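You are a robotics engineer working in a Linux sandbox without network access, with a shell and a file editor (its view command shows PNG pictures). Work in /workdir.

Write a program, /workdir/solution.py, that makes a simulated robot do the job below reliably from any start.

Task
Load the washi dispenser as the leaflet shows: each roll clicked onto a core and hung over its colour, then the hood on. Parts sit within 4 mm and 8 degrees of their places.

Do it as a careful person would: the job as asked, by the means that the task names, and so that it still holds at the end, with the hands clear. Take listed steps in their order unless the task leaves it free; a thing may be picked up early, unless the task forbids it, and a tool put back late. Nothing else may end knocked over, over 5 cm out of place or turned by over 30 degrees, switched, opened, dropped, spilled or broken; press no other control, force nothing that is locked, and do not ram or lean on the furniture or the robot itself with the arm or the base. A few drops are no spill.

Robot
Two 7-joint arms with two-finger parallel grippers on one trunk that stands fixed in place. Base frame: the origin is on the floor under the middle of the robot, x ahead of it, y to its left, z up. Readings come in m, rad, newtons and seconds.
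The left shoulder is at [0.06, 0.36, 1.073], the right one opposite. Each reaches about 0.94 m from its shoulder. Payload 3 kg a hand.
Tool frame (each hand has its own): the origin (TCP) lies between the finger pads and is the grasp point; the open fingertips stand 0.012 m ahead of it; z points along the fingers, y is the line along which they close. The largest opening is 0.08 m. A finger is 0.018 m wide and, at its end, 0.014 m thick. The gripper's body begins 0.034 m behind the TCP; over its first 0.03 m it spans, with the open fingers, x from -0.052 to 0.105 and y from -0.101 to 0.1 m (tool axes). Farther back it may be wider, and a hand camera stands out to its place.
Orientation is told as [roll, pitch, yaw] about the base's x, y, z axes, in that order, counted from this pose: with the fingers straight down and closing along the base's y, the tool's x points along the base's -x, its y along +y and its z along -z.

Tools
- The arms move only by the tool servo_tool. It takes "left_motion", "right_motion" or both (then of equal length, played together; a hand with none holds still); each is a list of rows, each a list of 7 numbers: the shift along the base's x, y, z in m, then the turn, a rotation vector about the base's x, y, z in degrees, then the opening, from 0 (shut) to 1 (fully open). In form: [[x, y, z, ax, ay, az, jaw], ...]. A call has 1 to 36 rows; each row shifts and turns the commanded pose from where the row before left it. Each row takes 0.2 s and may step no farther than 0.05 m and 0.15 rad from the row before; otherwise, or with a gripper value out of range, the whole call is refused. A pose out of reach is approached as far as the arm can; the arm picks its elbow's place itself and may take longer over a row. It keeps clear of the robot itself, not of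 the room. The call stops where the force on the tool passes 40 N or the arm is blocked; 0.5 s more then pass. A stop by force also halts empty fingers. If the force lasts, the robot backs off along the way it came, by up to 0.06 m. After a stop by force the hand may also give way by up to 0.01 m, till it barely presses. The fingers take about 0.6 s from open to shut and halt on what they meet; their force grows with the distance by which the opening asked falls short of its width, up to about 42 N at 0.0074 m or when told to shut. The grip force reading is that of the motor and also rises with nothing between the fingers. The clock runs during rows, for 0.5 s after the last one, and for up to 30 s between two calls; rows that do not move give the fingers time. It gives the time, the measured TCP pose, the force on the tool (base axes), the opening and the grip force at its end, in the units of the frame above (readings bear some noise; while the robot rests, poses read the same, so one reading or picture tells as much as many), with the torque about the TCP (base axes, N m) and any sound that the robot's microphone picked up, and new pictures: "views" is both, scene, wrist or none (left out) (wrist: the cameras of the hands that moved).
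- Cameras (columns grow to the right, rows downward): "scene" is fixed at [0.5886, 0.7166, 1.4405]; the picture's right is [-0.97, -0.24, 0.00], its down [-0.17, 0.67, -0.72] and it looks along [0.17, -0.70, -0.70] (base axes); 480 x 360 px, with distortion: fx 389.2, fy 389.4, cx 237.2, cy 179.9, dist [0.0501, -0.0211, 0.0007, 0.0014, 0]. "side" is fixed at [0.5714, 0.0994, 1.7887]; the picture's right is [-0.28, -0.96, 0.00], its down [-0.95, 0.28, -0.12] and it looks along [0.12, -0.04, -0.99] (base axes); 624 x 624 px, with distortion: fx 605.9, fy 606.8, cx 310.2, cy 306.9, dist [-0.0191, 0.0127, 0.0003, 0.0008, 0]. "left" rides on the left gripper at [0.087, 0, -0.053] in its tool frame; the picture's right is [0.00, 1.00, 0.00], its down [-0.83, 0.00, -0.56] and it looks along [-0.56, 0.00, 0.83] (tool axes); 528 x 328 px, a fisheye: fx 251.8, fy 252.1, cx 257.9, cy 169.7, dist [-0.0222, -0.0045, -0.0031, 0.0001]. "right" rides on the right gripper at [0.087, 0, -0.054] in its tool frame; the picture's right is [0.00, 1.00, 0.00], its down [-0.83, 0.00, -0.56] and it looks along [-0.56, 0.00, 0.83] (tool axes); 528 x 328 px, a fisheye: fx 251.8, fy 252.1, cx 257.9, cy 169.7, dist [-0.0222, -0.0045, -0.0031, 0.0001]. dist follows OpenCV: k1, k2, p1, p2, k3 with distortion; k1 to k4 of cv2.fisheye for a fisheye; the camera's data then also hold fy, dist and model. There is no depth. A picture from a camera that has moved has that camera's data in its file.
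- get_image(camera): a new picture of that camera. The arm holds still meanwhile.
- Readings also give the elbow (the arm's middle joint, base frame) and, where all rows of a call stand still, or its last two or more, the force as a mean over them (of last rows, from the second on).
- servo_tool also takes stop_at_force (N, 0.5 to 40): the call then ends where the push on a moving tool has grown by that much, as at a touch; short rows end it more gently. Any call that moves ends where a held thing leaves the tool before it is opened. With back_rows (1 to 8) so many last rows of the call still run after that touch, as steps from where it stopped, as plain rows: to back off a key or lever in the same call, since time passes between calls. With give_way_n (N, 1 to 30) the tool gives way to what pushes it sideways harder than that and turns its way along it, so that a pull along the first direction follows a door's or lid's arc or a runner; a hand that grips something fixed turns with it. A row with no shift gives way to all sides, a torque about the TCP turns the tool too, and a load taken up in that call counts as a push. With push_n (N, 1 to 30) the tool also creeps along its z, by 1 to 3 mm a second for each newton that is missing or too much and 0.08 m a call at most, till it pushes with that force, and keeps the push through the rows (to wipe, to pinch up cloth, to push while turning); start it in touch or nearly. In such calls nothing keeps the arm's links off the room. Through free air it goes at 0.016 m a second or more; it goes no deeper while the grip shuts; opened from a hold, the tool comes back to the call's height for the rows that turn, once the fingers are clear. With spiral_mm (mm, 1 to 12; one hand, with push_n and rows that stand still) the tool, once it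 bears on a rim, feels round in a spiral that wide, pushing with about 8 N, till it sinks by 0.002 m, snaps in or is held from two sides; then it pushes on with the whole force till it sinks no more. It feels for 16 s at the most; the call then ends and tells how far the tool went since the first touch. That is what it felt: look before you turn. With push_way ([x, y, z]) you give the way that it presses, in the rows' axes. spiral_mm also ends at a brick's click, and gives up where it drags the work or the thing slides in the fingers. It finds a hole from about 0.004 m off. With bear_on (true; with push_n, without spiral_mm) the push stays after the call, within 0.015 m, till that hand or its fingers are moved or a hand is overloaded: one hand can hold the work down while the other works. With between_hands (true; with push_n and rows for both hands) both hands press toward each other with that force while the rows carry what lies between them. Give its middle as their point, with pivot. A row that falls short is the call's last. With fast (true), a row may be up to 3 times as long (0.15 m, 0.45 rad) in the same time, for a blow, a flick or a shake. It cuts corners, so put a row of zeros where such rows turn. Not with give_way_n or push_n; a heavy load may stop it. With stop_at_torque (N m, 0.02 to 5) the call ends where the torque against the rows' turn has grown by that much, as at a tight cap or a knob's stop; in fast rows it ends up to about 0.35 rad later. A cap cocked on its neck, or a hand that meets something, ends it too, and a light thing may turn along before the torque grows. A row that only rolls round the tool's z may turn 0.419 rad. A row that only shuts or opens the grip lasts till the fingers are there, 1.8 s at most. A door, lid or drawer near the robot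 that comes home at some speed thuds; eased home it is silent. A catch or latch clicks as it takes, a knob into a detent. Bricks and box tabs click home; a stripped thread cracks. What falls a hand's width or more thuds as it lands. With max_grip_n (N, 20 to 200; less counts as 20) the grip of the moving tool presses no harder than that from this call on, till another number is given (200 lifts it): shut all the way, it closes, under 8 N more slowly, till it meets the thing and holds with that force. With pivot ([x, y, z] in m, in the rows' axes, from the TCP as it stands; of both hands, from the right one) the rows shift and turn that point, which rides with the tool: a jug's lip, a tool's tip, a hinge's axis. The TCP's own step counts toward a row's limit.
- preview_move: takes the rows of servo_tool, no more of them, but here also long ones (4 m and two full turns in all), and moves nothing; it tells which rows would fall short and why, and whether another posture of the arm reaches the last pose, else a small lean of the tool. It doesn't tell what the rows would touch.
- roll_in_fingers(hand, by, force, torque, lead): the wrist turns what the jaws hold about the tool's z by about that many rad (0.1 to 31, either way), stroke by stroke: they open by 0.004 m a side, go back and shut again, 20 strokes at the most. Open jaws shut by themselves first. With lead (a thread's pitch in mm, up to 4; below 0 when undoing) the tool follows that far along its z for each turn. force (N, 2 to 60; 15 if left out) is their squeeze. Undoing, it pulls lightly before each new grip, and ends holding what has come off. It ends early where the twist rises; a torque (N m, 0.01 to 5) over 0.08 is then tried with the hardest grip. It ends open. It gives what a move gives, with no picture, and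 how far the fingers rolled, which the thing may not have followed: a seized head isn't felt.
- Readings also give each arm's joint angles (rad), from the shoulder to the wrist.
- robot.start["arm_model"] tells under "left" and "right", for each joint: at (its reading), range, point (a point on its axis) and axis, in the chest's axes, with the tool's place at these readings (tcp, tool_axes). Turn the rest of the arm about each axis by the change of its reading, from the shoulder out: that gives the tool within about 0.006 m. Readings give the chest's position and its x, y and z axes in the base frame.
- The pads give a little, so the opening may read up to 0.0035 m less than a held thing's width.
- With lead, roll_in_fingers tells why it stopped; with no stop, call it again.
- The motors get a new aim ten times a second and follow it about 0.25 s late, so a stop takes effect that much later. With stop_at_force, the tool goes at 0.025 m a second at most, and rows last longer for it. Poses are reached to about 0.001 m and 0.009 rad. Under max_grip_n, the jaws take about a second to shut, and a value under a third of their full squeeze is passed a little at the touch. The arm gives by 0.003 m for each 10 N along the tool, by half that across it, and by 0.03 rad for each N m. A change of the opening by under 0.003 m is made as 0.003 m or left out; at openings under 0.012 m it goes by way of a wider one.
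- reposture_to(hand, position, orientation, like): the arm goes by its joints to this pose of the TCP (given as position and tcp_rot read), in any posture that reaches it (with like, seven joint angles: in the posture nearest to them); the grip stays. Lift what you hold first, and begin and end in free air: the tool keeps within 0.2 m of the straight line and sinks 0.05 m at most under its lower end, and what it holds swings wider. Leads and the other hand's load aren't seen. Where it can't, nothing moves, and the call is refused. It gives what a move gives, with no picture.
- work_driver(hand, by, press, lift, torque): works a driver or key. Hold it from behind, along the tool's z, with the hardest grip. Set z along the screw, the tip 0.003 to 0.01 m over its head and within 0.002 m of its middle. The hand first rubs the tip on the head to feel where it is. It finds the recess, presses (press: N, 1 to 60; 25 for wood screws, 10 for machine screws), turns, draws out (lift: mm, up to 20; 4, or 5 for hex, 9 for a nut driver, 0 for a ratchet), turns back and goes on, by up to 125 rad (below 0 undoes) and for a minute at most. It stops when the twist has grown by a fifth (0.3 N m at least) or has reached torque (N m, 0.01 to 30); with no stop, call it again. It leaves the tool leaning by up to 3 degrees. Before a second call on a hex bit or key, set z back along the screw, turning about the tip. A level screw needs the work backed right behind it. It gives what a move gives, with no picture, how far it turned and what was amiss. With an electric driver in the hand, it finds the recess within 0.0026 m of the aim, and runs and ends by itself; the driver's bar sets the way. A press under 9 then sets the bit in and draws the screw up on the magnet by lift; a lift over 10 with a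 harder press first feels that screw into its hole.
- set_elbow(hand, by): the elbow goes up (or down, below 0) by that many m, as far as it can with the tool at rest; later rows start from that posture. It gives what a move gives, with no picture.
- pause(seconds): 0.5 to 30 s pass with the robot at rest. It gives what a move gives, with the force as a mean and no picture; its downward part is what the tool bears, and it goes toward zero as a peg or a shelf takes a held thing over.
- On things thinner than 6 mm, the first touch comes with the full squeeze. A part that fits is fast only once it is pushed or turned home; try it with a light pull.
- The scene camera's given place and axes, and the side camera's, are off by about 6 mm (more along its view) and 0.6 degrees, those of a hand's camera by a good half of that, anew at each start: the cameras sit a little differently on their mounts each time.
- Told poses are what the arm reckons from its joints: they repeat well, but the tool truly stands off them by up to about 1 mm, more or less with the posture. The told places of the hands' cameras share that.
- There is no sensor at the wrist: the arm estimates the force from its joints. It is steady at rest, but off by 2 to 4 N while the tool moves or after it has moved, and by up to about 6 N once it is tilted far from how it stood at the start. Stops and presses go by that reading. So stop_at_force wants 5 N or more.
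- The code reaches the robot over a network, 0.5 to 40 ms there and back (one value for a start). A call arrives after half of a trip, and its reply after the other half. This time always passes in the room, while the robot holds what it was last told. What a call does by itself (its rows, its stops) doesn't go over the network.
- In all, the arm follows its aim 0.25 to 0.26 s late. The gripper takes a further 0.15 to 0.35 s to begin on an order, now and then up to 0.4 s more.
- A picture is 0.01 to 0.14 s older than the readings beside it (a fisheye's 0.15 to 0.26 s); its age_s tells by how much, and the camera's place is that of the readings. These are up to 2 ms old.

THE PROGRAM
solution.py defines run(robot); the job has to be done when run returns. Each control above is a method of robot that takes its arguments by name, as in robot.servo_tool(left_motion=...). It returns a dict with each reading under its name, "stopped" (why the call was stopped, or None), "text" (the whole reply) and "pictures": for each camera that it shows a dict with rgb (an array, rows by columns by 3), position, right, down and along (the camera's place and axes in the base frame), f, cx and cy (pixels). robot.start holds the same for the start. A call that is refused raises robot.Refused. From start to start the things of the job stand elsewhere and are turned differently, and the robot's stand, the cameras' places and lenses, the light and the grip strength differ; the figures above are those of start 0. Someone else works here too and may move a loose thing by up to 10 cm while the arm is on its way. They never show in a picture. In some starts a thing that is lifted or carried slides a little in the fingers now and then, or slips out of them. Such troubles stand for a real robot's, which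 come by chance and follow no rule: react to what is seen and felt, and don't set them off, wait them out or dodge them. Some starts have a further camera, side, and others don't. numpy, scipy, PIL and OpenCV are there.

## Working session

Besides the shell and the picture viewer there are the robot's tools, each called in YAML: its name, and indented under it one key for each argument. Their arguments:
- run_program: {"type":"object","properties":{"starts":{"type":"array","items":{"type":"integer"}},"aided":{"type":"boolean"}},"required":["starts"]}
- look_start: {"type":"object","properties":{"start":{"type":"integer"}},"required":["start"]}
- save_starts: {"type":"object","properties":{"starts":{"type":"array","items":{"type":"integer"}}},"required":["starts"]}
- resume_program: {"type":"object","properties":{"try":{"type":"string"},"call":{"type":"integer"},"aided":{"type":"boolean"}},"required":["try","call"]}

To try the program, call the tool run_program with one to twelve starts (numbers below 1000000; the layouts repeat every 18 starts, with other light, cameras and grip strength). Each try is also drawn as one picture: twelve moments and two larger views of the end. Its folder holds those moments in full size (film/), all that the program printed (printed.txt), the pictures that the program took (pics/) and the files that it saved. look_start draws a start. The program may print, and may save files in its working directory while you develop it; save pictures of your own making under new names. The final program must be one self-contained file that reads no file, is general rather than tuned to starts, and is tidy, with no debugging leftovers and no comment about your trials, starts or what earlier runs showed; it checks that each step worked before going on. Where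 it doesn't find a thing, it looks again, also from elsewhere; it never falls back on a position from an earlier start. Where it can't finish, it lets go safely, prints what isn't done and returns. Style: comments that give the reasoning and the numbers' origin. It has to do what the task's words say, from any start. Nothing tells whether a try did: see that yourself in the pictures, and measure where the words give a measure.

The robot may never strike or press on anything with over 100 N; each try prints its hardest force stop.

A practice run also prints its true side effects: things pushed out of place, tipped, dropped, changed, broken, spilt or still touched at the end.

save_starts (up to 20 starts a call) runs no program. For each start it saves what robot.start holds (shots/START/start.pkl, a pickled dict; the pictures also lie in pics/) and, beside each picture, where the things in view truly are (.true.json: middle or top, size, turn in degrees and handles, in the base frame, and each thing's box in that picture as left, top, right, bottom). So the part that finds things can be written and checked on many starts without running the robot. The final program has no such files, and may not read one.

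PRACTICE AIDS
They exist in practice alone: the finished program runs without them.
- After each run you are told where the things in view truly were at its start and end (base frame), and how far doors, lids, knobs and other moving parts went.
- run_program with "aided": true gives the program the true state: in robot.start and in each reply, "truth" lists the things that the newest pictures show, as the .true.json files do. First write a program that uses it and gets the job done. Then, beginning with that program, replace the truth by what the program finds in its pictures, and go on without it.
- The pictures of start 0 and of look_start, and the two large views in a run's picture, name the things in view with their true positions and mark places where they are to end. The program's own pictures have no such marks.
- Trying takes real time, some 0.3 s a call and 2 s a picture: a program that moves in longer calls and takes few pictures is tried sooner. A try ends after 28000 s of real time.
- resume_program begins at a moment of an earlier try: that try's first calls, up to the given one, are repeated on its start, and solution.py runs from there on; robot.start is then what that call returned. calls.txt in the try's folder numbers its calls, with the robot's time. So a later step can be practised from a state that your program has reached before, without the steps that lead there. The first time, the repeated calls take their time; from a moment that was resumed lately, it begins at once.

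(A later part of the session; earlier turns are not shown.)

```bash
cd /workdir && ls && wc -l src/*.py dev/*.py && cat src/g_job.py
```

```text
__pycache__
build.sh
dev
pics
runs
shots
solution.py
src
start0
sum.sh
v
   169 src/a_head.py
   173 src/b_arm.py
   242 src/c_vision.py
   246 src/d_things.py
   198 src/e_plan.py
   169 src/f_eyes.py
   395 src/g_job.py
    50 dev/base.py
    47 dev/base2.py
    22 dev/cam.py
    14 dev/collect.py
    48 dev/colstat.py
    26 dev/e1.py
    44 dev/e2.py
    37 dev/e3.py
     3 dev/ed.py
    53 dev/eyes_true.py
    49 dev/fit1.py
    33 dev/kin.py
   130 dev/log.py
    61 dev/mock.py
    14 dev/mont.py
    32 dev/obs.py
    18 dev/rect0.py
    54 dev/vis.py
    15 dev/vis2.py
    12 dev/zoom.py
  2354 total
# ---------------------------------------------------------------------------------------------------------------------
# The job
# ---------------------------------------------------------------------------------------------------------------------
# Angles between the fingers and a thing's axis, and what each costs. A lean buys reach but leaves less pad on the rim.
FROM_ABOVE = {0: 0, -12: 0.6, 12: 0.6, -24: 1.6, 24: 1.6, -33: 3, -45: 6, 45: 6}
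ACROSS = {side * (90 + lean): cost for side in (-1, 1) for lean, cost in ((0, 0), (-10, 1), (10, 1), (-20, 3), (20, 3))}
HALF_WAY = {-45: 0, -38: 1, 45: 1.5, 54: 1.5, -54: 1.5, -135: 1, -126: 1.5, 135: 1, 126: 1.5, -90: 3, 90: 3}
EITHER_END = {**FROM_ABOVE, **{lean + 180: cost for lean, cost in FROM_ABOVE.items()}}
CARRY_STEP = 30 * MM        # 0.15 m/s with something in the hand
HIGH = 0.19                 # over the board: a move by the joints may sink 0.05 m, and the hood on is 0.09 m tall
# Where to aim, try by try, in the dispenser's axes: twice where the picture says, then 2 mm (the play) around that.
SECOND_TRIES = np.array([(0, 0, 0), (0, 0, 0), (2, 0, 0), (-2, 0, 0), (0, 2, 0), (0, -2, 0)]) * MM


class Dropped(Exception):
    """The hand has lost what it held."""


class Job:
    def __init__(self, robot):
        self.arms = [Arm(robot, "left"), Arm(robot, "right")]
        self.scene = Scene()
        self.eyes = Eyes(robot, self.arms, self.scene)
        self.planner = Planner(self.arms, self.scene)

    def do(self):
        """Takes one step after another, each chosen by how things stand. Without trouble there are about 25."""
        self.survey()
        for _ in range(100):
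            waiting = [roll for roll in self.scene.rolls if not roll.placed]
            if self.scene.missing():
                self.find(self.scene.missing()[0])
            elif waiting:
                # They go in the leaflet's order; only a roll that no grip can get at waits for the others to make room.
                if not any(self.advance(roll) for roll in waiting):
                    raise Unfinished(f"no grip gets at the {waiting[0].name}")
            elif not self.scene.hood.placed:
                self.cover()
            else:
                return
        raise Unfinished("too many steps went wrong")

    # -- getting about --------------------------------------------------------------------------------------------

    def high(self, pose):
        return raised(pose, max(0, self.scene.board[2, 3] + HIGH - pose[2, 3]))

    def travel(self, arm, goal, q_goal, onward=()):
        """Brings the empty hand to the goal, in a posture from which it can go on through the stops `onward`."""
        self.park(self.planner.other(arm))
        stops = self.planner.free_way(arm, goal, q_goal, onward)
        if stops is not None:
            return arm.move(*stops)
        arm.move(self.high(arm.aim))
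        return self.swing(arm, self.high(goal), arm.chain.moved(q_goal, self.high(goal))) and arm.move(goal)

    def swing(self, arm, goal, q_goal, splits=2):
        """Goes by the joints, which takes the tool on a curve. Where that swings out too far, it goes in halves."""
        postures = np.linspace(arm.q, q_goal, 15)
        tools = arm.chain.forward(postures)[0]
        if (not splits or self.planner.hand_clearance(tools, arm.opening).min() > 15 * MM) and arm.reposture(goal, q_goal):
            return True
        middle = shift((arm.aim[:3, 3] + goal[:3, 3]) / 2 - tools[7, :3, 3]) @ tools[7]
        return (splits > 0 and self.swing(arm, middle, arm.chain.moved(postures[7], middle), splits - 1)
                and self.swing(arm, goal, q_goal, splits - 1))

    def park(self, arm):
        if distance(arm.aim, PARKED[arm.side]) > 0.02:
            arm.move(self.high(arm.aim))
            if not self.swing(arm, PARKED[arm.side], self.planner.parked[arm]):
                arm.move(PARKED[arm.side])

    def look(self, point, yaw, lean, reach, arms=None):
        """A view of the point from the given side, as a list that is empty if no arm has a pose for it."""
        choices = []
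        for arm in arms or self.arms:
            cost, tool, q = self.planner.viewpoint(arm, point, yaw, lean, reach)
            choices.append((cost + (distance(arm.aim, PARKED[arm.side]) < 0.02), arm, tool, q))     # rather the one at work
        cost, arm, tool, q = min(choices, key=lambda choice: choice[0])
        return [self.eyes.view(arm)] if np.isfinite(cost) and self.travel(arm, tool, q) else []

    def look_around(self, point, arms=None):
        """Views from two sides, 70 degrees apart, which tell depth as one cannot."""
        return self.look(point, -35, 0, 0.2, arms) + self.look(point, 35, 0, 0.2, arms)

    # -- finding things -------------------------------------------------------------------------------------------

    def survey(self):
        scene = self.scene
        for x, y, z, lean in ((0.5, 0.2, 1.12, 15), (0.45, 0.22, 1.18, 5), (0.58, 0.22, 1.1, 25)):
            for arm, side in zip(self.arms, (1, -1)):
                arm.opening = FULL_OPENING
                arm.move(shift((x, side * y, z)) @ spin(Y, lean) @ DOWN)
            views = self.calibrate([self.eyes.view(arm) for arm in self.arms])
            if views:
                break
            self.withdraw()
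        else:
            raise Unfinished("the board with the dispenser was not found")
        self.find_cores(views)
        scene.posts = list(scene.cores)
        for thing in scene.missing():
            found = self.eyes.search(thing, views, thorough=False)
            if found:
                thing.pose = found.pose
                if found.agreement < thing.sure - 0.1:
                    thing.lose()

    def calibrate(self, overview):
        """Shows each camera its half of the table, and the dispenser from all sides. Returns the views, or None."""
        scene = self.scene
        found = self.eyes.find_board(overview) and self.eyes.search(scene.dispenser, overview, thorough=False)
        if not found or found.agreement < 0.3:
            return None
        scene.dispenser.pose = found.pose
        views, edges = [], []
        for arm, side, places in zip(self.arms, (1, -1), ((0.26, 0.04), (-0.38, -0.17))):
            for y in places:
                views += self.look(apply(scene.board, np.array([[0.045, y, 0]]))[0], 0, 15, 0.3, [arm])
            own = []
            for yaw, lean in ((30, 35), (-10, -22), (-70, -10), (-90, 30), (-40, 10), (10, 5), (50, 0)):
                if len(own) < 4:
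                    for view in self.look(found.pose[:3, 3], side * yaw, lean, 0.22, [arm]):
                        views.append(view)
                        own += filter(None, [self.eyes.gauge(view)])
            if len(own) < 3:
                return None
            edges += own
        return views if self.eyes.calibrate(edges, overview) else None

    def find_cores(self, views):
        """Takes more views along the board until they show a core for every roll that needs one."""
        cores = self.eyes.find_cores(views) if views else []
        for y, yaw in grid((0.24, 0.08, -0.08, -0.24), (0, -50)):
            if len(cores) < sum(not roll.cored for roll in self.scene.rolls):
                views = views + self.look(apply(self.scene.board, np.array([[0, y, SEAT_Z]]))[0], yaw, 15, 0.24)
                cores = self.eyes.find_cores(views) if views else []
        self.scene.cores = cores

    def find(self, thing):
        """Looks for a missing thing, first around where it was and then all over the table, until it is sure."""
        board = self.scene.board
        places = [(point, 0, 0.3) for point in apply(board, grid((0.1, -0.1), (0, -0.22, -0.44, 0.22, 0.44), (0,)))]
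        places += [(point, yaw, 0.25) for point, _, _ in places for yaw in (-60, 60)]
        if thing.last is not None:
            places[:0] = [(np.append(thing.last[:2], board[2, 3]), yaw, 0.26) for yaw in (0, -50, 50)]
        for point, yaw, reach in places:
            views = self.look(point, yaw, 15, reach)
            found = views and self.eyes.search(thing, views, thorough=True)
            if found and found.agreement > thing.sure - 0.25:
                # Only close pictures taken after that one count, since the thing may still have been on the move.
                views = self.look_around(found.pose[:3, 3])
                found = views and self.eyes.search(thing, views, thorough=True)
                if found and found.agreement > thing.sure - 0.1:
                    self.scene.update(thing, found.pose)
                    return
        raise Unfinished(f"the {thing.name} was not found")

    # -- what every move of a thing shares ------------------------------------------------------------------------

    def pick(self, thing, plan, views):
        """Takes the thing after a last look. Returns False, with the hand empty and clear, if that failed."""
        arm, planned = plan.arm, thing.pose
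        hover = raised(plan.take, HOVER)
        arm.opening = thing.opening
        if self.travel(arm, hover, arm.chain.moved(plan.q, hover), [plan.take, *plan.stops()]):
            view = self.eyes.view(arm)
            if self.eyes.confirm(thing, [view, *views]):
                self.eyes.review(view, but=thing)
            # The plan holds as long as the change is within the room that it left around the hand.
            if self.scene.missing() or distance(planned, thing.pose) > 4 * MM:
                return False
            frame = thing.nearest_like(thing.pose, planned)
            if turn_between(frame, planned) > 6:
                return False
            take = self.planner.backed_off(frame @ shift(-plan.grip[:3, 3]) @ plan.grip, thing, frame)
            if arm.move(raised(take, 25 * MM)) and not arm.feel(take, 12):
                arm.jaws(0)
                if abs(arm.width - thing.width) < 6 * MM:
                    plan.take, plan.grip = take, np.linalg.inv(frame) @ arm.pose
                    return True
                self.let_go(thing, arm)
            arm.move(hover)
        self.planner.failed[arm].append(plan.take)
        return False

    @staticmethod
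    def let_go(thing, arm):
        """Opens in two stages, so that the thing comes to rest between the pads before they leave it."""
        arm.jaws(min(max(arm.width + 2 * MM, thing.width), thing.opening))
        arm.jaws(thing.opening)

    @staticmethod
    def check_grip(thing, arm):
        if "left the tool" in (arm.stopped or "") or abs(arm.width - thing.width) > 8 * MM:
            raise Dropped

    def carry(self, thing, arm, *stops):
        arrived = arm.move(*stops, step=CARRY_STEP)
        self.check_grip(thing, arm)
        return arrived

    def lower(self, thing, arm, put, near):
        """Lowers the held thing, by feel from `near` over its place. Returns how far over its place it came to rest."""
        if self.carry(thing, arm, raised(put, near)):
            arm.feel(raised(put, -4 * MM), 6)
            self.check_grip(thing, arm)
        return arm.pose[2, 3] - put[2, 3]

    def bring(self, thing, plan, aim, near, slack, fasten=None, views=()):
        """Takes the thing, sets it on its target and lets go. Returns whether it got there.

        `aim` finds the target in a view from over it. The thing is there when it comes to rest no more than `slack`
        too high and `fasten`, if given, has worked. Where that fails, the thing goes back to where it came from.
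        """
        if not self.pick(thing, plan, views):
            return False
        arm, held = plan.arm, np.linalg.inv(plan.grip)
        axes = self.scene.dispenser.pose[:3, :3]
        done = False
        try:
            stops = [*plan.stops()[:2], raised(plan.put, thing.hover)]
            for offset in SECOND_TRIES:
                if not self.carry(thing, arm, *stops):
                    break
                view = self.eyes.view(arm)
                found = thing.in_hand(view, held)
                if found.agreement > thing.sure - 0.2:
                    held = np.linalg.inv(view.tool) @ found.pose
                target = aim(view)
                if target is None:
                    break
                put = shift(axes @ offset) @ thing.nearest_like(target, plan.put @ held) @ np.linalg.inv(held)
                if turn_between(put, plan.put) > 20:
                    break       # it has turned in the fingers by more than the plan left room for
                done = self.lower(thing, arm, put, near) < slack and (fasten is None or fasten(arm, put))
                if done:
                    break
                stops = [raised(arm.aim, put[2, 3] + thing.hover - arm.aim[2, 3])]
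            if not done:
                self.planner.failed[arm].append(plan.put)
                put = shift(thing.pose[:3, 3] - (plan.take @ held)[:3, 3]) @ plan.take
                self.carry(thing, arm, *(raised(pose, plan.height - pose[2, 3]) for pose in (arm.aim, put)))
                self.lower(thing, arm, put, 25 * MM)
            thing.pose = arm.pose @ held
        except Dropped:
            done = False
            thing.lose(arm.pose)
        self.let_go(thing, arm)
        arm.move(raised(arm.aim, HOVER))
        return done

    def set_down(self, roll, plan):
        self.bring(roll, plan, lambda view: plan.target, near=12 * MM, slack=5 * MM)

    def over_dispenser(self, thing, view):
        """The place of a roll or the hood, from a new measure of the dispenser; None if that has gone."""
        return self.scene.place(thing) if self.eyes.confirm(self.scene.dispenser, [view]) else None

    # -- the rolls ------------------------------------------------------------------------------------------------

    def advance(self, roll):
        """Tries the roll's next step. Returns False, having done nothing, if there is no way to."""
        if roll.cored:
            return self.hang(roll) or self.stand(roll) or self.shift_aside(roll, EITHER_END, HALF_WAY, self.arms)
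        if not self.scene.cores:
            raise Unfinished(f"there is no core for the {roll.name}")
        # The best core is the one that is easiest to take again, and of equals the one with the shortest way.
        cores = np.array(self.scene.cores)
        costs = self.planner.ease(roll, cores, HALF_WAY) + distance(cores, self.scene.dispenser.pose) / 0.1
        for index in np.argsort(costs):
            pressers = [arm for arm in self.arms if self.planner.ease(roll, cores[[index]], FROM_ABOVE, [arm])[0] < 6]
            if not pressers:
                continue
            # A roll that is awkward for the arm that reaches the core is first laid where that arm has it easy.
            if (self.planner.ease(roll, [roll.pose], FROM_ABOVE, pressers)[0] > 4
                    and self.shift_aside(roll, FROM_ABOVE, FROM_ABOVE, pressers)):
                return True
            plan = self.planner.plan(roll, FROM_ABOVE, [(0, cores[index])])
            if plan:
                self.give_core(roll, plan, index)
                return True
        return False

    def shift_aside(self, roll, leans, next_leans, next_arms):
        """Lays the roll flat on a free spot, if there is one where the next grip is easier."""
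        def ease(frames):
            return 2 * self.planner.ease(roll, frames, next_leans, next_arms)

        lying = spin(X, 180 * (roll.pose[2, 2] < 0 and roll.cored))
        lying = raised(lying, -apply(lying, roll.outline())[:, 2].min())
        spots = [(cost, shift(spot) @ lying) for cost, spot in self.scene.free_spots(roll, roll.pose[:3, 3], 45 * MM)]
        plan = self.planner.plan(roll, leans, spots, ease)
        if plan is None or ease([plan.target])[0] + 2 > ease([roll.pose])[0]:
            return False
        self.set_down(roll, plan)
        return True

    def give_core(self, roll, plan, index):
        """Presses the roll onto the core. It is fast when the click was heard, or when the core came up with it."""
        pressed = gone = False

        def aim(view):
            nonlocal gone
            core = self.eyes.core([view], plan.target)
            gone = core is None
            return plan.target if gone and pressed else core

        def click(arm, put):
            """Harder and harder, up to just under the 40 N at which the arm stops; it gives 3 mm for each 10 N."""
            nonlocal pressed
            pressed, heard = True, arm.text
            for force in (23, 28, 33, 37):
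                if "snap" not in heard:
                    arm.feel(raised(put, -17 * MM), force)
                    self.check_grip(roll, arm)
                    heard = arm.text
                    arm.play(way(arm.aim, [put]))
            return "snap" in heard or gone

        if self.bring(roll, plan, aim, near=22 * MM, slack=5 * MM, fasten=click):
            roll.cored, roll.last = True, None
            del self.scene.cores[index]
        elif gone:
            self.find_cores([])

    def stand(self, roll):
        """Stands the roll on its rim near its bay, turned so that it is easy to hang."""
        bay = self.scene.place(roll)
        hangers = [arm for arm in self.arms if np.isfinite(self.planner.ease(roll, [bay], ACROSS, [arm])[0])]
        targets = [(cost + abs(yaw) / 45, shift(spot + ROLL_R * Z) @ spin(Z, yaw) @ shift(-bay[:3, 3]) @ bay)
                   for cost, spot in self.scene.free_spots(roll, bay[:3, 3], 40 * MM) for yaw in range(-135, 181, 45)]
        plan = hangers and self.planner.plan(roll, HALF_WAY, targets,
                                             lambda frames: self.planner.ease(roll, frames, ACROSS, hangers))
        if plan:
            self.set_down(roll, plan)
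        return bool(plan)

    def hang(self, roll):
        plan = self.planner.plan(roll, ACROSS, [(0, self.scene.place(roll))])
        if plan and self.bring(roll, plan, lambda view: self.over_dispenser(roll, view), near=36 * MM, slack=3 * MM):
            self.check_hung([roll], [self.eyes.view(plan.arm)])
        return bool(plan)

    def check_hung(self, rolls, views):
        """Holds the rolls against their bays, with 1 mm and 2 degrees less than the task allows for what is mismeasured."""
        if self.eyes.confirm(self.scene.dispenser, views):
            for roll in rolls:
                bay = self.scene.place(roll)
                roll.placed = (self.eyes.confirm(roll, views) and distance(roll.pose, bay) < 3 * MM
                               and angle(roll.pose[:3, 2], bay[:3, 2]) < 6)

    # -- the hood -------------------------------------------------------------------------------------------------

    def cover(self):
        scene, hood = self.scene, self.scene.hood
        if distance(hood.pose, scene.place(hood)) > 0.03:       # else it is on, but badly, and veils the rolls
            self.check_hung(scene.rolls, self.look_around(scene.dispenser.pose[:3, 3] + AXLE_Z * Z))
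            if scene.missing() or not all(roll.placed for roll in scene.rolls):
                return
        views = self.look_around(hood.pose[:3, 3] - 0.04 * Z)
        if not self.eyes.confirm(hood, views):
            return
        plan = self.planner.plan(hood, FROM_ABOVE, [(0, scene.place(hood))])
        if plan is None:
            raise Unfinished("no grip gets at the hood")
        # The plinth is 5 mm high, so a hood that stops half of that too high stands on it and not around it.
        if self.bring(hood, plan, lambda view: self.over_dispenser(hood, view), hood.hover, 2.5 * MM, views=views):
            seat = scene.place(hood)[:3, 3]
            knob = hood.knob(self.look_around(seat - 0.02 * Z), seat)
            # With one wall on the plinth the knob would be 2.5 mm too high, and the lean would put it 7 mm aside.
            # Too low it cannot be, though glare on its top may make it look so.
            miss = knob.pose[:3, 3] - seat
            hood.placed = knob.agreement > 0.3 and np.hypot(*miss[:2]) < 4 * MM and miss[2] < 2 * MM

    # -- the end --------------------------------------------------------------------------------------------------

    def withdraw(self):
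        """Sets down what a hand may still hold, and brings both hands clear."""
        for arm in self.arms if self.scene.board is not None else ():
            if arm.opening == 0:
                arm.feel(raised(arm.aim, self.scene.board[2, 3] + 15 * MM - arm.aim[2, 3]), 6)
                arm.jaws(Roll.opening)
            self.park(arm)


def run(robot):
    job = Job(robot)
    try:
        job.do()
    except (Unfinished, robot.Refused) as reason:
        undone = [thing.name for thing in (*job.scene.rolls, job.scene.hood) if not thing.placed]
        print(f"Not finished: {reason}. Not in place: {', '.join(undone)}.")
    finally:
        job.withdraw()
```

```bash
cd /workdir && cat src/a_head.py src/b_arm.py
```

```text
"""Loads the washi dispenser: six rolls, each clicked onto a core and hung over its colour, then the hood.

A roll lies flat and has to end upright, but hand and camera only clear the board within about 45 degrees of
straight down. So the quarter turn is made in two halves: the roll is pressed onto a core, taken again with the hand
leaning one way, stood on its rim with the hand leaning the other way, and taken from above to be hung. Every step
starts from what the hand cameras show of the roll, so one that was moved or has slipped is taken up where it is.

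Poses are 4 x 4 matrices in the base frame; lengths are in metres, angles in degrees unless they are joint angles.
"""
from dataclasses import dataclass

import cv2
import numpy as np
from scipy.spatial.transform import Rotation

# ---------------------------------------------------------------------------------------------------------------------
# Sizes of the parts, measured in close pictures of them. Where the parts are is found anew in every run.
# ---------------------------------------------------------------------------------------------------------------------
MM = 0.001
COLOURS = ("red", "orange", "yellow", "green", "blue", "purple")    # the leaflet's order, and that of the bays

BOARD_HALF = (155 * MM, 360 * MM)       # half its depth and half its length
BOARD_THICK = 9 * MM

# Roll and core share one frame: the origin in the roll's middle, z along the axle, away from the core's flange.
ROLL_R, ROLL_HALF = 22.15 * MM, 7.6 * MM
CARD_R = 16.7 * MM                      # of the white card ring inside the tape
FLANGE_R, FLANGE_Z = 17.55 * MM, -9.15 * MM
HUB_R, HUB_TOP = 14.7 * MM, 8 * MM
PIN_R, PIN_Z = 2.9 * MM, 14.2 * MM      # the axle pins end this far from the middle
POST_R, POST_TOP = 12 * MM, 32 * MM     # above the board
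SEAT_Z = 41 * MM                        # middle of a core on its post, above the board

# Dispenser frame: the origin under its middle, y along it toward the red end, the colour patches on the -x side.
PLATE = (37 * MM, 106.5 * MM, 7 * MM)   # half width, half length, height of the top
PLINTH = (28.65 * MM, 98.5 * MM, 12 * MM)
UPRIGHT = (12 * MM, 5.5 * MM, 47 * MM)
BAY_PITCH = 31.2 * MM
BAY_Y = (2.5 - np.arange(6)) * BAY_PITCH
AXLE_Z = 37.4 * MM
PATCH_X, PATCH_HALF = -17.7 * MM, 9 * MM

# Hood frame: the origin in the knob's head, y along the hood.
HOOD_HALF, HOOD_WALL = np.array([32.8, 102.1]) * MM, 2 * MM
HOOD_FOOT, HOOD_ROOF = -72.5 * MM, -12.8 * MM
KNOB_R, KNOB_Z, STEM_R = 9.65 * MM, (-5 * MM, 6.5 * MM), 5.8 * MM


class Unfinished(Exception):
    """The job cannot be carried on."""


# ---------------------------------------------------------------------------------------------------------------------
# Poses and shapes
# ---------------------------------------------------------------------------------------------------------------------
X, Y, Z = np.eye(3)
DOWN = np.diag([-1.0, 1.0, -1.0, 1.0])      # the tool at zero roll, pitch and yaw


def shift(position):
    pose = np.eye(4)
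    pose[:3, 3] = position
    return pose


def spin(axis, degrees):
    pose = np.eye(4)
    pose[:3, :3] = cv2.Rodrigues(np.asarray(axis, float) * np.radians(degrees))[0]
    return pose


def raised(pose, height):
    """One pose or many, moved straight up."""
    pose = np.array(pose)
    pose[..., 2, 3] += height
    return pose


def apply(pose, points):
    """Points (n x 3) of the frame `pose` in the outer frame; with many poses, for each of them."""
    return points @ np.swapaxes(pose[..., :3, :3], -1, -2) + pose[..., None, :3, 3]


def upright(position, azimuth=0.0, tilt=0.0):
    """A frame whose z leans by `tilt` toward `azimuth`; its y stays level."""
    return shift(position) @ spin(Z, azimuth) @ spin(Y, tilt)


def around(position, axis):
    """The frame of a round thing from its middle and its axis."""
    return upright(position, np.degrees(np.arctan2(axis[1], axis[0])), angle(axis, Z))


def aligned(frame, position, axis):
    """The frame moved to the position and tipped, by the least turn, so that its z is the axis."""
    frame = spin(unit(np.cross(frame[:3, 2], axis)), angle(frame[:3, 2], axis)) @ frame
    frame[:3, 3] = position
    return frame


def unit(vectors):
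    return vectors / (np.linalg.norm(vectors, axis=-1, keepdims=True) + 1e-12)


def angle(a, b):
    return np.degrees(np.arctan2(np.linalg.norm(np.cross(a, b), axis=-1), np.sum(a * b, axis=-1)))


def distance(a, b):
    return np.linalg.norm(a[..., :3, 3] - b[..., :3, 3], axis=-1)


def rotation_between(a, b):
    """The rotation vector (rad, outer axes) that turns pose a into pose b."""
    turn = b[..., :3, :3] @ np.swapaxes(a[..., :3, :3], -1, -2)
    return Rotation.from_matrix(turn.reshape(-1, 3, 3)).as_rotvec().reshape(turn.shape[:-1])


def turn_between(a, b):
    return np.degrees(np.linalg.norm(rotation_between(a, b), axis=-1))


def blend(a, b, shares):
    """The poses at these shares of the straight way from a to b."""
    shares = np.asarray(shares, float)[:, None]
    poses = np.tile(a, (len(shares), 1, 1))
    poses[:, :3, 3] += shares * (b[:3, 3] - a[:3, 3])
    poses[:, :3, :3] = Rotation.from_rotvec(shares * rotation_between(a, b)).as_matrix() @ a[:3, :3]
    return poses


def grid(*axes):
    """All combinations of the values, one a row."""
    return np.stack(np.meshgrid(*axes, indexing="ij"), axis=-1).reshape(-1, len(axes))


def span(half, step):
    """Values about `step` apart from -half to half, 0 among them."""
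    return np.linspace(-half, half, 2 * round(half / step) + 1)


def box(half, *heights):
    """The corners of a rectangle about the z axis, at each of the heights."""
    return grid((-half[0], half[0]), (-half[1], half[1]), heights)


def drum(radius, *heights, count=48):
    """Points on a circle about the z axis, at each of the heights."""
    turn, z = grid(np.arange(count) * 2 * np.pi / count, heights).T
    return np.stack([radius * np.cos(turn), radius * np.sin(turn), z], axis=1)


def block(frame, half_x, half_y, top, radius=0.0):
    """An upright obstacle with rounded corners under the frame, `top` higher than its origin."""
    yaw = np.arctan2(-frame[0, 1], frame[1, 1])
    return frame[0, 3], frame[1, 3], yaw, half_x, half_y, radius, frame[2, 3] + top


def clearance(points, blocks):
    """The least gap between sets of points (... x n x 3) and the blocks."""
    least = np.full(points.shape[:-2], np.inf)
    for x, y, yaw, half_x, half_y, radius, top in blocks:
        dx, dy, c, s = points[..., 0] - x, points[..., 1] - y, np.cos(yaw), np.sin(yaw)
        u, v = np.abs(dx * c + dy * s) - half_x + radius, np.abs(dy * c - dx * s) - half_y + radius
        beside = np.hypot(np.maximum(u, 0), np.maximum(v, 0)) + np.minimum(np.maximum(u, v), 0) - radius
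        least = np.minimum(least, np.maximum(beside, points[..., 2] - top).min(axis=-1))
    return least


# ---------------------------------------------------------------------------------------------------------------------
# The arms
# ---------------------------------------------------------------------------------------------------------------------
FULL_OPENING = 80 * MM
ROW_STEP, ROW_TURN, ROWS_A_CALL = 45 * MM, 0.14, 36     # a little inside servo_tool's limits for a row


class Chain:
    """The kinematics of one arm, from robot.start["arm_model"]. All methods take many postures or poses at once."""

    def __init__(self, start, side):
        model = start["arm_model"][side]
        chest = shift(start["chest position"])
        chest[:3, :3] = np.transpose(start["chest axes"])
        self.rest = np.array(model["at"])
        self.low, self.high = np.transpose(model["range"])
        self.points = apply(chest, np.array(model["point"]))
        axes = np.array(model["axis"]) @ chest[:3, :3].T
        self.axes = axes / np.linalg.norm(axes, axis=1, keepdims=True)
        self.skews = np.cross(np.eye(3)[None], self.axes[:, None])
        tool = shift(model["tcp"])
        tool[:3, :3] = Rotation.from_matrix(np.transpose(model["tool_axes"])).as_matrix()
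        self.tool = chest @ tool

    def forward(self, q):
        """The tool's pose, and the point and axis of every joint."""
        frame = np.tile(np.eye(4), (len(q), 1, 1))
        joint = frame.copy()
        points, axes = np.empty((2, len(q), 7, 3))
        for i, (point, skew) in enumerate(zip(self.points, self.skews)):
            points[:, i] = frame[:, :3, :3] @ point + frame[:, :3, 3]
            axes[:, i] = frame[:, :3, :3] @ self.axes[i]
            change = (q[:, i] - self.rest[i])[:, None, None]
            joint[:, :3, :3] = np.eye(3) + np.sin(change) * skew + (1 - np.cos(change)) * (skew @ skew)
            joint[:, :3, 3] = point - joint[:, :3, :3] @ point
            frame = frame @ joint
        return frame @ self.tool, points, axes

    def step(self, q, goals, wish=0.0):
        """One least-squares step toward the goals; `wish` is followed as far as it leaves the tool at rest."""
        tool, points, axes = self.forward(q)
        error = np.hstack([goals[:, :3, 3] - tool[:, :3, 3], rotation_between(tool, goals)])
        columns = np.concatenate([np.cross(axes, tool[:, None, :3, 3] - points), axes], axis=2)
        jacobian = np.swapaxes(columns, 1, 2)
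        wish = np.broadcast_to(wish, q.shape)
        rest = error[..., None] - jacobian @ wish[..., None]
        change = wish + (columns @ np.linalg.solve(jacobian @ columns + 2e-4 * np.eye(6), rest))[..., 0]
        return q + change * np.minimum(1, 0.4 / (np.abs(change).max(axis=1, keepdims=True) + 1e-9))

    def margin(self, q, goals):
        """How far (rad) the nearest joint is from its limit; -1 where the posture misses its goal."""
        tool = self.forward(q)[0]
        reached = (distance(tool, goals) < 1.5 * MM) & (np.linalg.norm(rotation_between(tool, goals), axis=1) < 0.01)
        room = np.minimum(q - self.low, self.high - q)
        room[:, 3] = np.minimum(room[:, 3], q[:, 3] - 0.55)     # the elbow is straight at 0.47 rad
        return np.where(reached, room.min(axis=1), -1.0)

    def solve(self, goals):
        """A comfortable posture for each goal, and its margin: the elbow up and all joints away from their limits."""
        q = np.tile(self.rest, (len(goals), 1))
        middle, half = (self.low + self.high) / 2, (self.high - self.low) / 2
        for count in range(24):
            # The last joint turns about the tool's z, so it is set outright; this picks its turn within the range.
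            tool, _, axes = self.forward(q)
            x_now, x_goal = tool[:, :3, 0], goals[:, :3, 0]
            twist = np.arctan2(np.sum(np.cross(x_now, x_goal) * axes[:, 6], axis=1), np.sum(x_now * x_goal, axis=1))
            q[:, 6] = (q[:, 6] + twist - middle[6] + np.pi) % (2 * np.pi) + middle[6] - np.pi
            wish = -0.6 * ((q - middle) / half) ** 7
            wish[:, 2] -= 0.3 * q[:, 2]
            q = np.clip(self.step(q, goals, wish if count < 20 else 0.0), self.low, self.high)
        return q, self.margin(q, goals)

    def follow(self, q, path):
        """The postures along a path of poses, and the least margin. The servo, too, takes the least joint motion."""
        postures = []
        for goal in path:
            q = self.step(self.step(q[None], goal[None]), goal[None])[0]
            postures.append(q)
        postures = np.array(postures)
        return postures, self.margin(postures, path).min()

    def moved(self, q, goal):
        """The posture that q becomes when the tool goes straight to the goal."""
        return self.follow(q, way(self.forward(q[None])[0][0], [goal]))[0][-1]

    def spheres(self, q):
        """Middles (postures x 11 x 3) and radii of balls that cover the arm from the upper arm to the hand."""
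        tool, points, _ = self.forward(q)
        shoulder, elbow, wrist = points[:, 1], points[:, 3], points[:, 5]
        along = [(shoulder + elbow) / 2] + [elbow + share * (wrist - elbow) for share in (0, 0.25, 0.5, 0.75, 1)]
        hand = apply(tool, np.array([[0, 0, -200], [0, 0, -110], [0, 65, -65], [0, -65, -65], [70, 0, -65]]) * MM)
        middles = np.concatenate([np.stack(along, axis=1), hand], axis=1)
        return middles, np.array([90, 100, 85, 80, 85, 90, 65, 55, 55, 55, 50]) * MM


def way(start, stops, step=ROW_STEP):
    """Poses one row apart that go through the stops in straight lines, easing in and out of each."""
    poses = []
    for stop in stops:
        size = max(distance(start, stop) / step, np.linalg.norm(rotation_between(start, stop)) / ROW_TURN)
        if size > 1e-4:
            time = np.linspace(0, 1, int(np.ceil(1.5 * size)) + 1)[1:]      # the easing peaks at 1.5 times the mean
            poses.extend(blend(start, stop, time * time * (3 - 2 * time)))
        start = stop
    return np.array(poses or [start])


class Arm:
    """One arm. Rows count from the commanded pose, which no reading tells, so `aim` keeps track of it."""

    def __init__(self, robot, side):
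        self.robot, self.side = robot, side
        self.chain = Chain(robot.start, side)
        self.read(robot.start)
        self.aim = self.pose
        self.opening = min(self.width, FULL_OPENING)
        self.mount = None       # the hand camera's pose in the tool frame ...
        self.gains = np.ones(3, np.float32)     # ... and its white balance

    def read(self, reply):
        self.pose = shift(reply[self.side + "_position"])
        self.pose[:3, :3] = Rotation.from_euler("xyz", reply[self.side + "_tcp_rot"]).as_matrix() @ DOWN[:3, :3]
        self.q = np.array(reply[self.side + "_joint angles"])
        self.width = reply[self.side + "_grip_width"]
        self.stopped = reply["stopped"]
        self.text = reply["text"]

    def play(self, poses, **options):
        """Runs the poses as rows. Returns False if a call was stopped."""
        for first in range(0, len(poses), ROWS_A_CALL):
            part = poses[first:first + ROWS_A_CALL]
            before = np.concatenate([self.aim[None], part[:-1]])
            rows = np.column_stack([part[:, :3, 3] - before[:, :3, 3], np.degrees(rotation_between(before, part)),
                                    np.full(len(part), self.opening / FULL_OPENING)])
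            self.read(self.robot.servo_tool(**{self.side + "_motion": rows.tolist()}, **options))
            self.aim = self.pose if self.stopped else part[-1]      # a stop draws the command back to the tool
            if self.stopped:
                return False
        return True

    def move(self, *stops, step=ROW_STEP):
        """Goes through free air and comes to rest. Returns whether it arrived."""
        for _ in range(2):
            poses = way(self.aim, stops, step)
            if not self.play(np.concatenate([poses, poses[-1:], poses[-1:]])):      # two still rows to settle
                return False
            if distance(self.pose, self.aim) < 2.5 * MM and np.linalg.norm(rotation_between(self.pose, self.aim)) < 0.02:
                # The tool rests within 1 mm of the command, by chance on either side: a share of the gap is real.
                self.aim = blend(self.aim, self.pose, [0.3])[0]
                return True
            self.aim, stops = self.pose, stops[-1:]
        return False

    def feel(self, goal, force):
        """Goes slowly toward the goal until the push has grown by `force`. Returns whether it met something."""
        return not self.play(way(self.aim, [goal]), stop_at_force=force)

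    def jaws(self, opening):
        self.opening = opening
        self.play(self.aim[None])

    def reposture(self, goal, like):
        """Goes by the joints, into the posture nearest to `like`. Returns whether it arrived."""
        orientation = Rotation.from_matrix(goal[:3, :3] @ DOWN[:3, :3]).as_euler("xyz")
        try:
            self.read(self.robot.reposture_to(hand=self.side, position=goal[:3, 3].tolist(),
                                              orientation=orientation.tolist(), like=like.tolist()))
        except self.robot.Refused:
            return False
        self.aim = self.pose
        return not self.stopped
```

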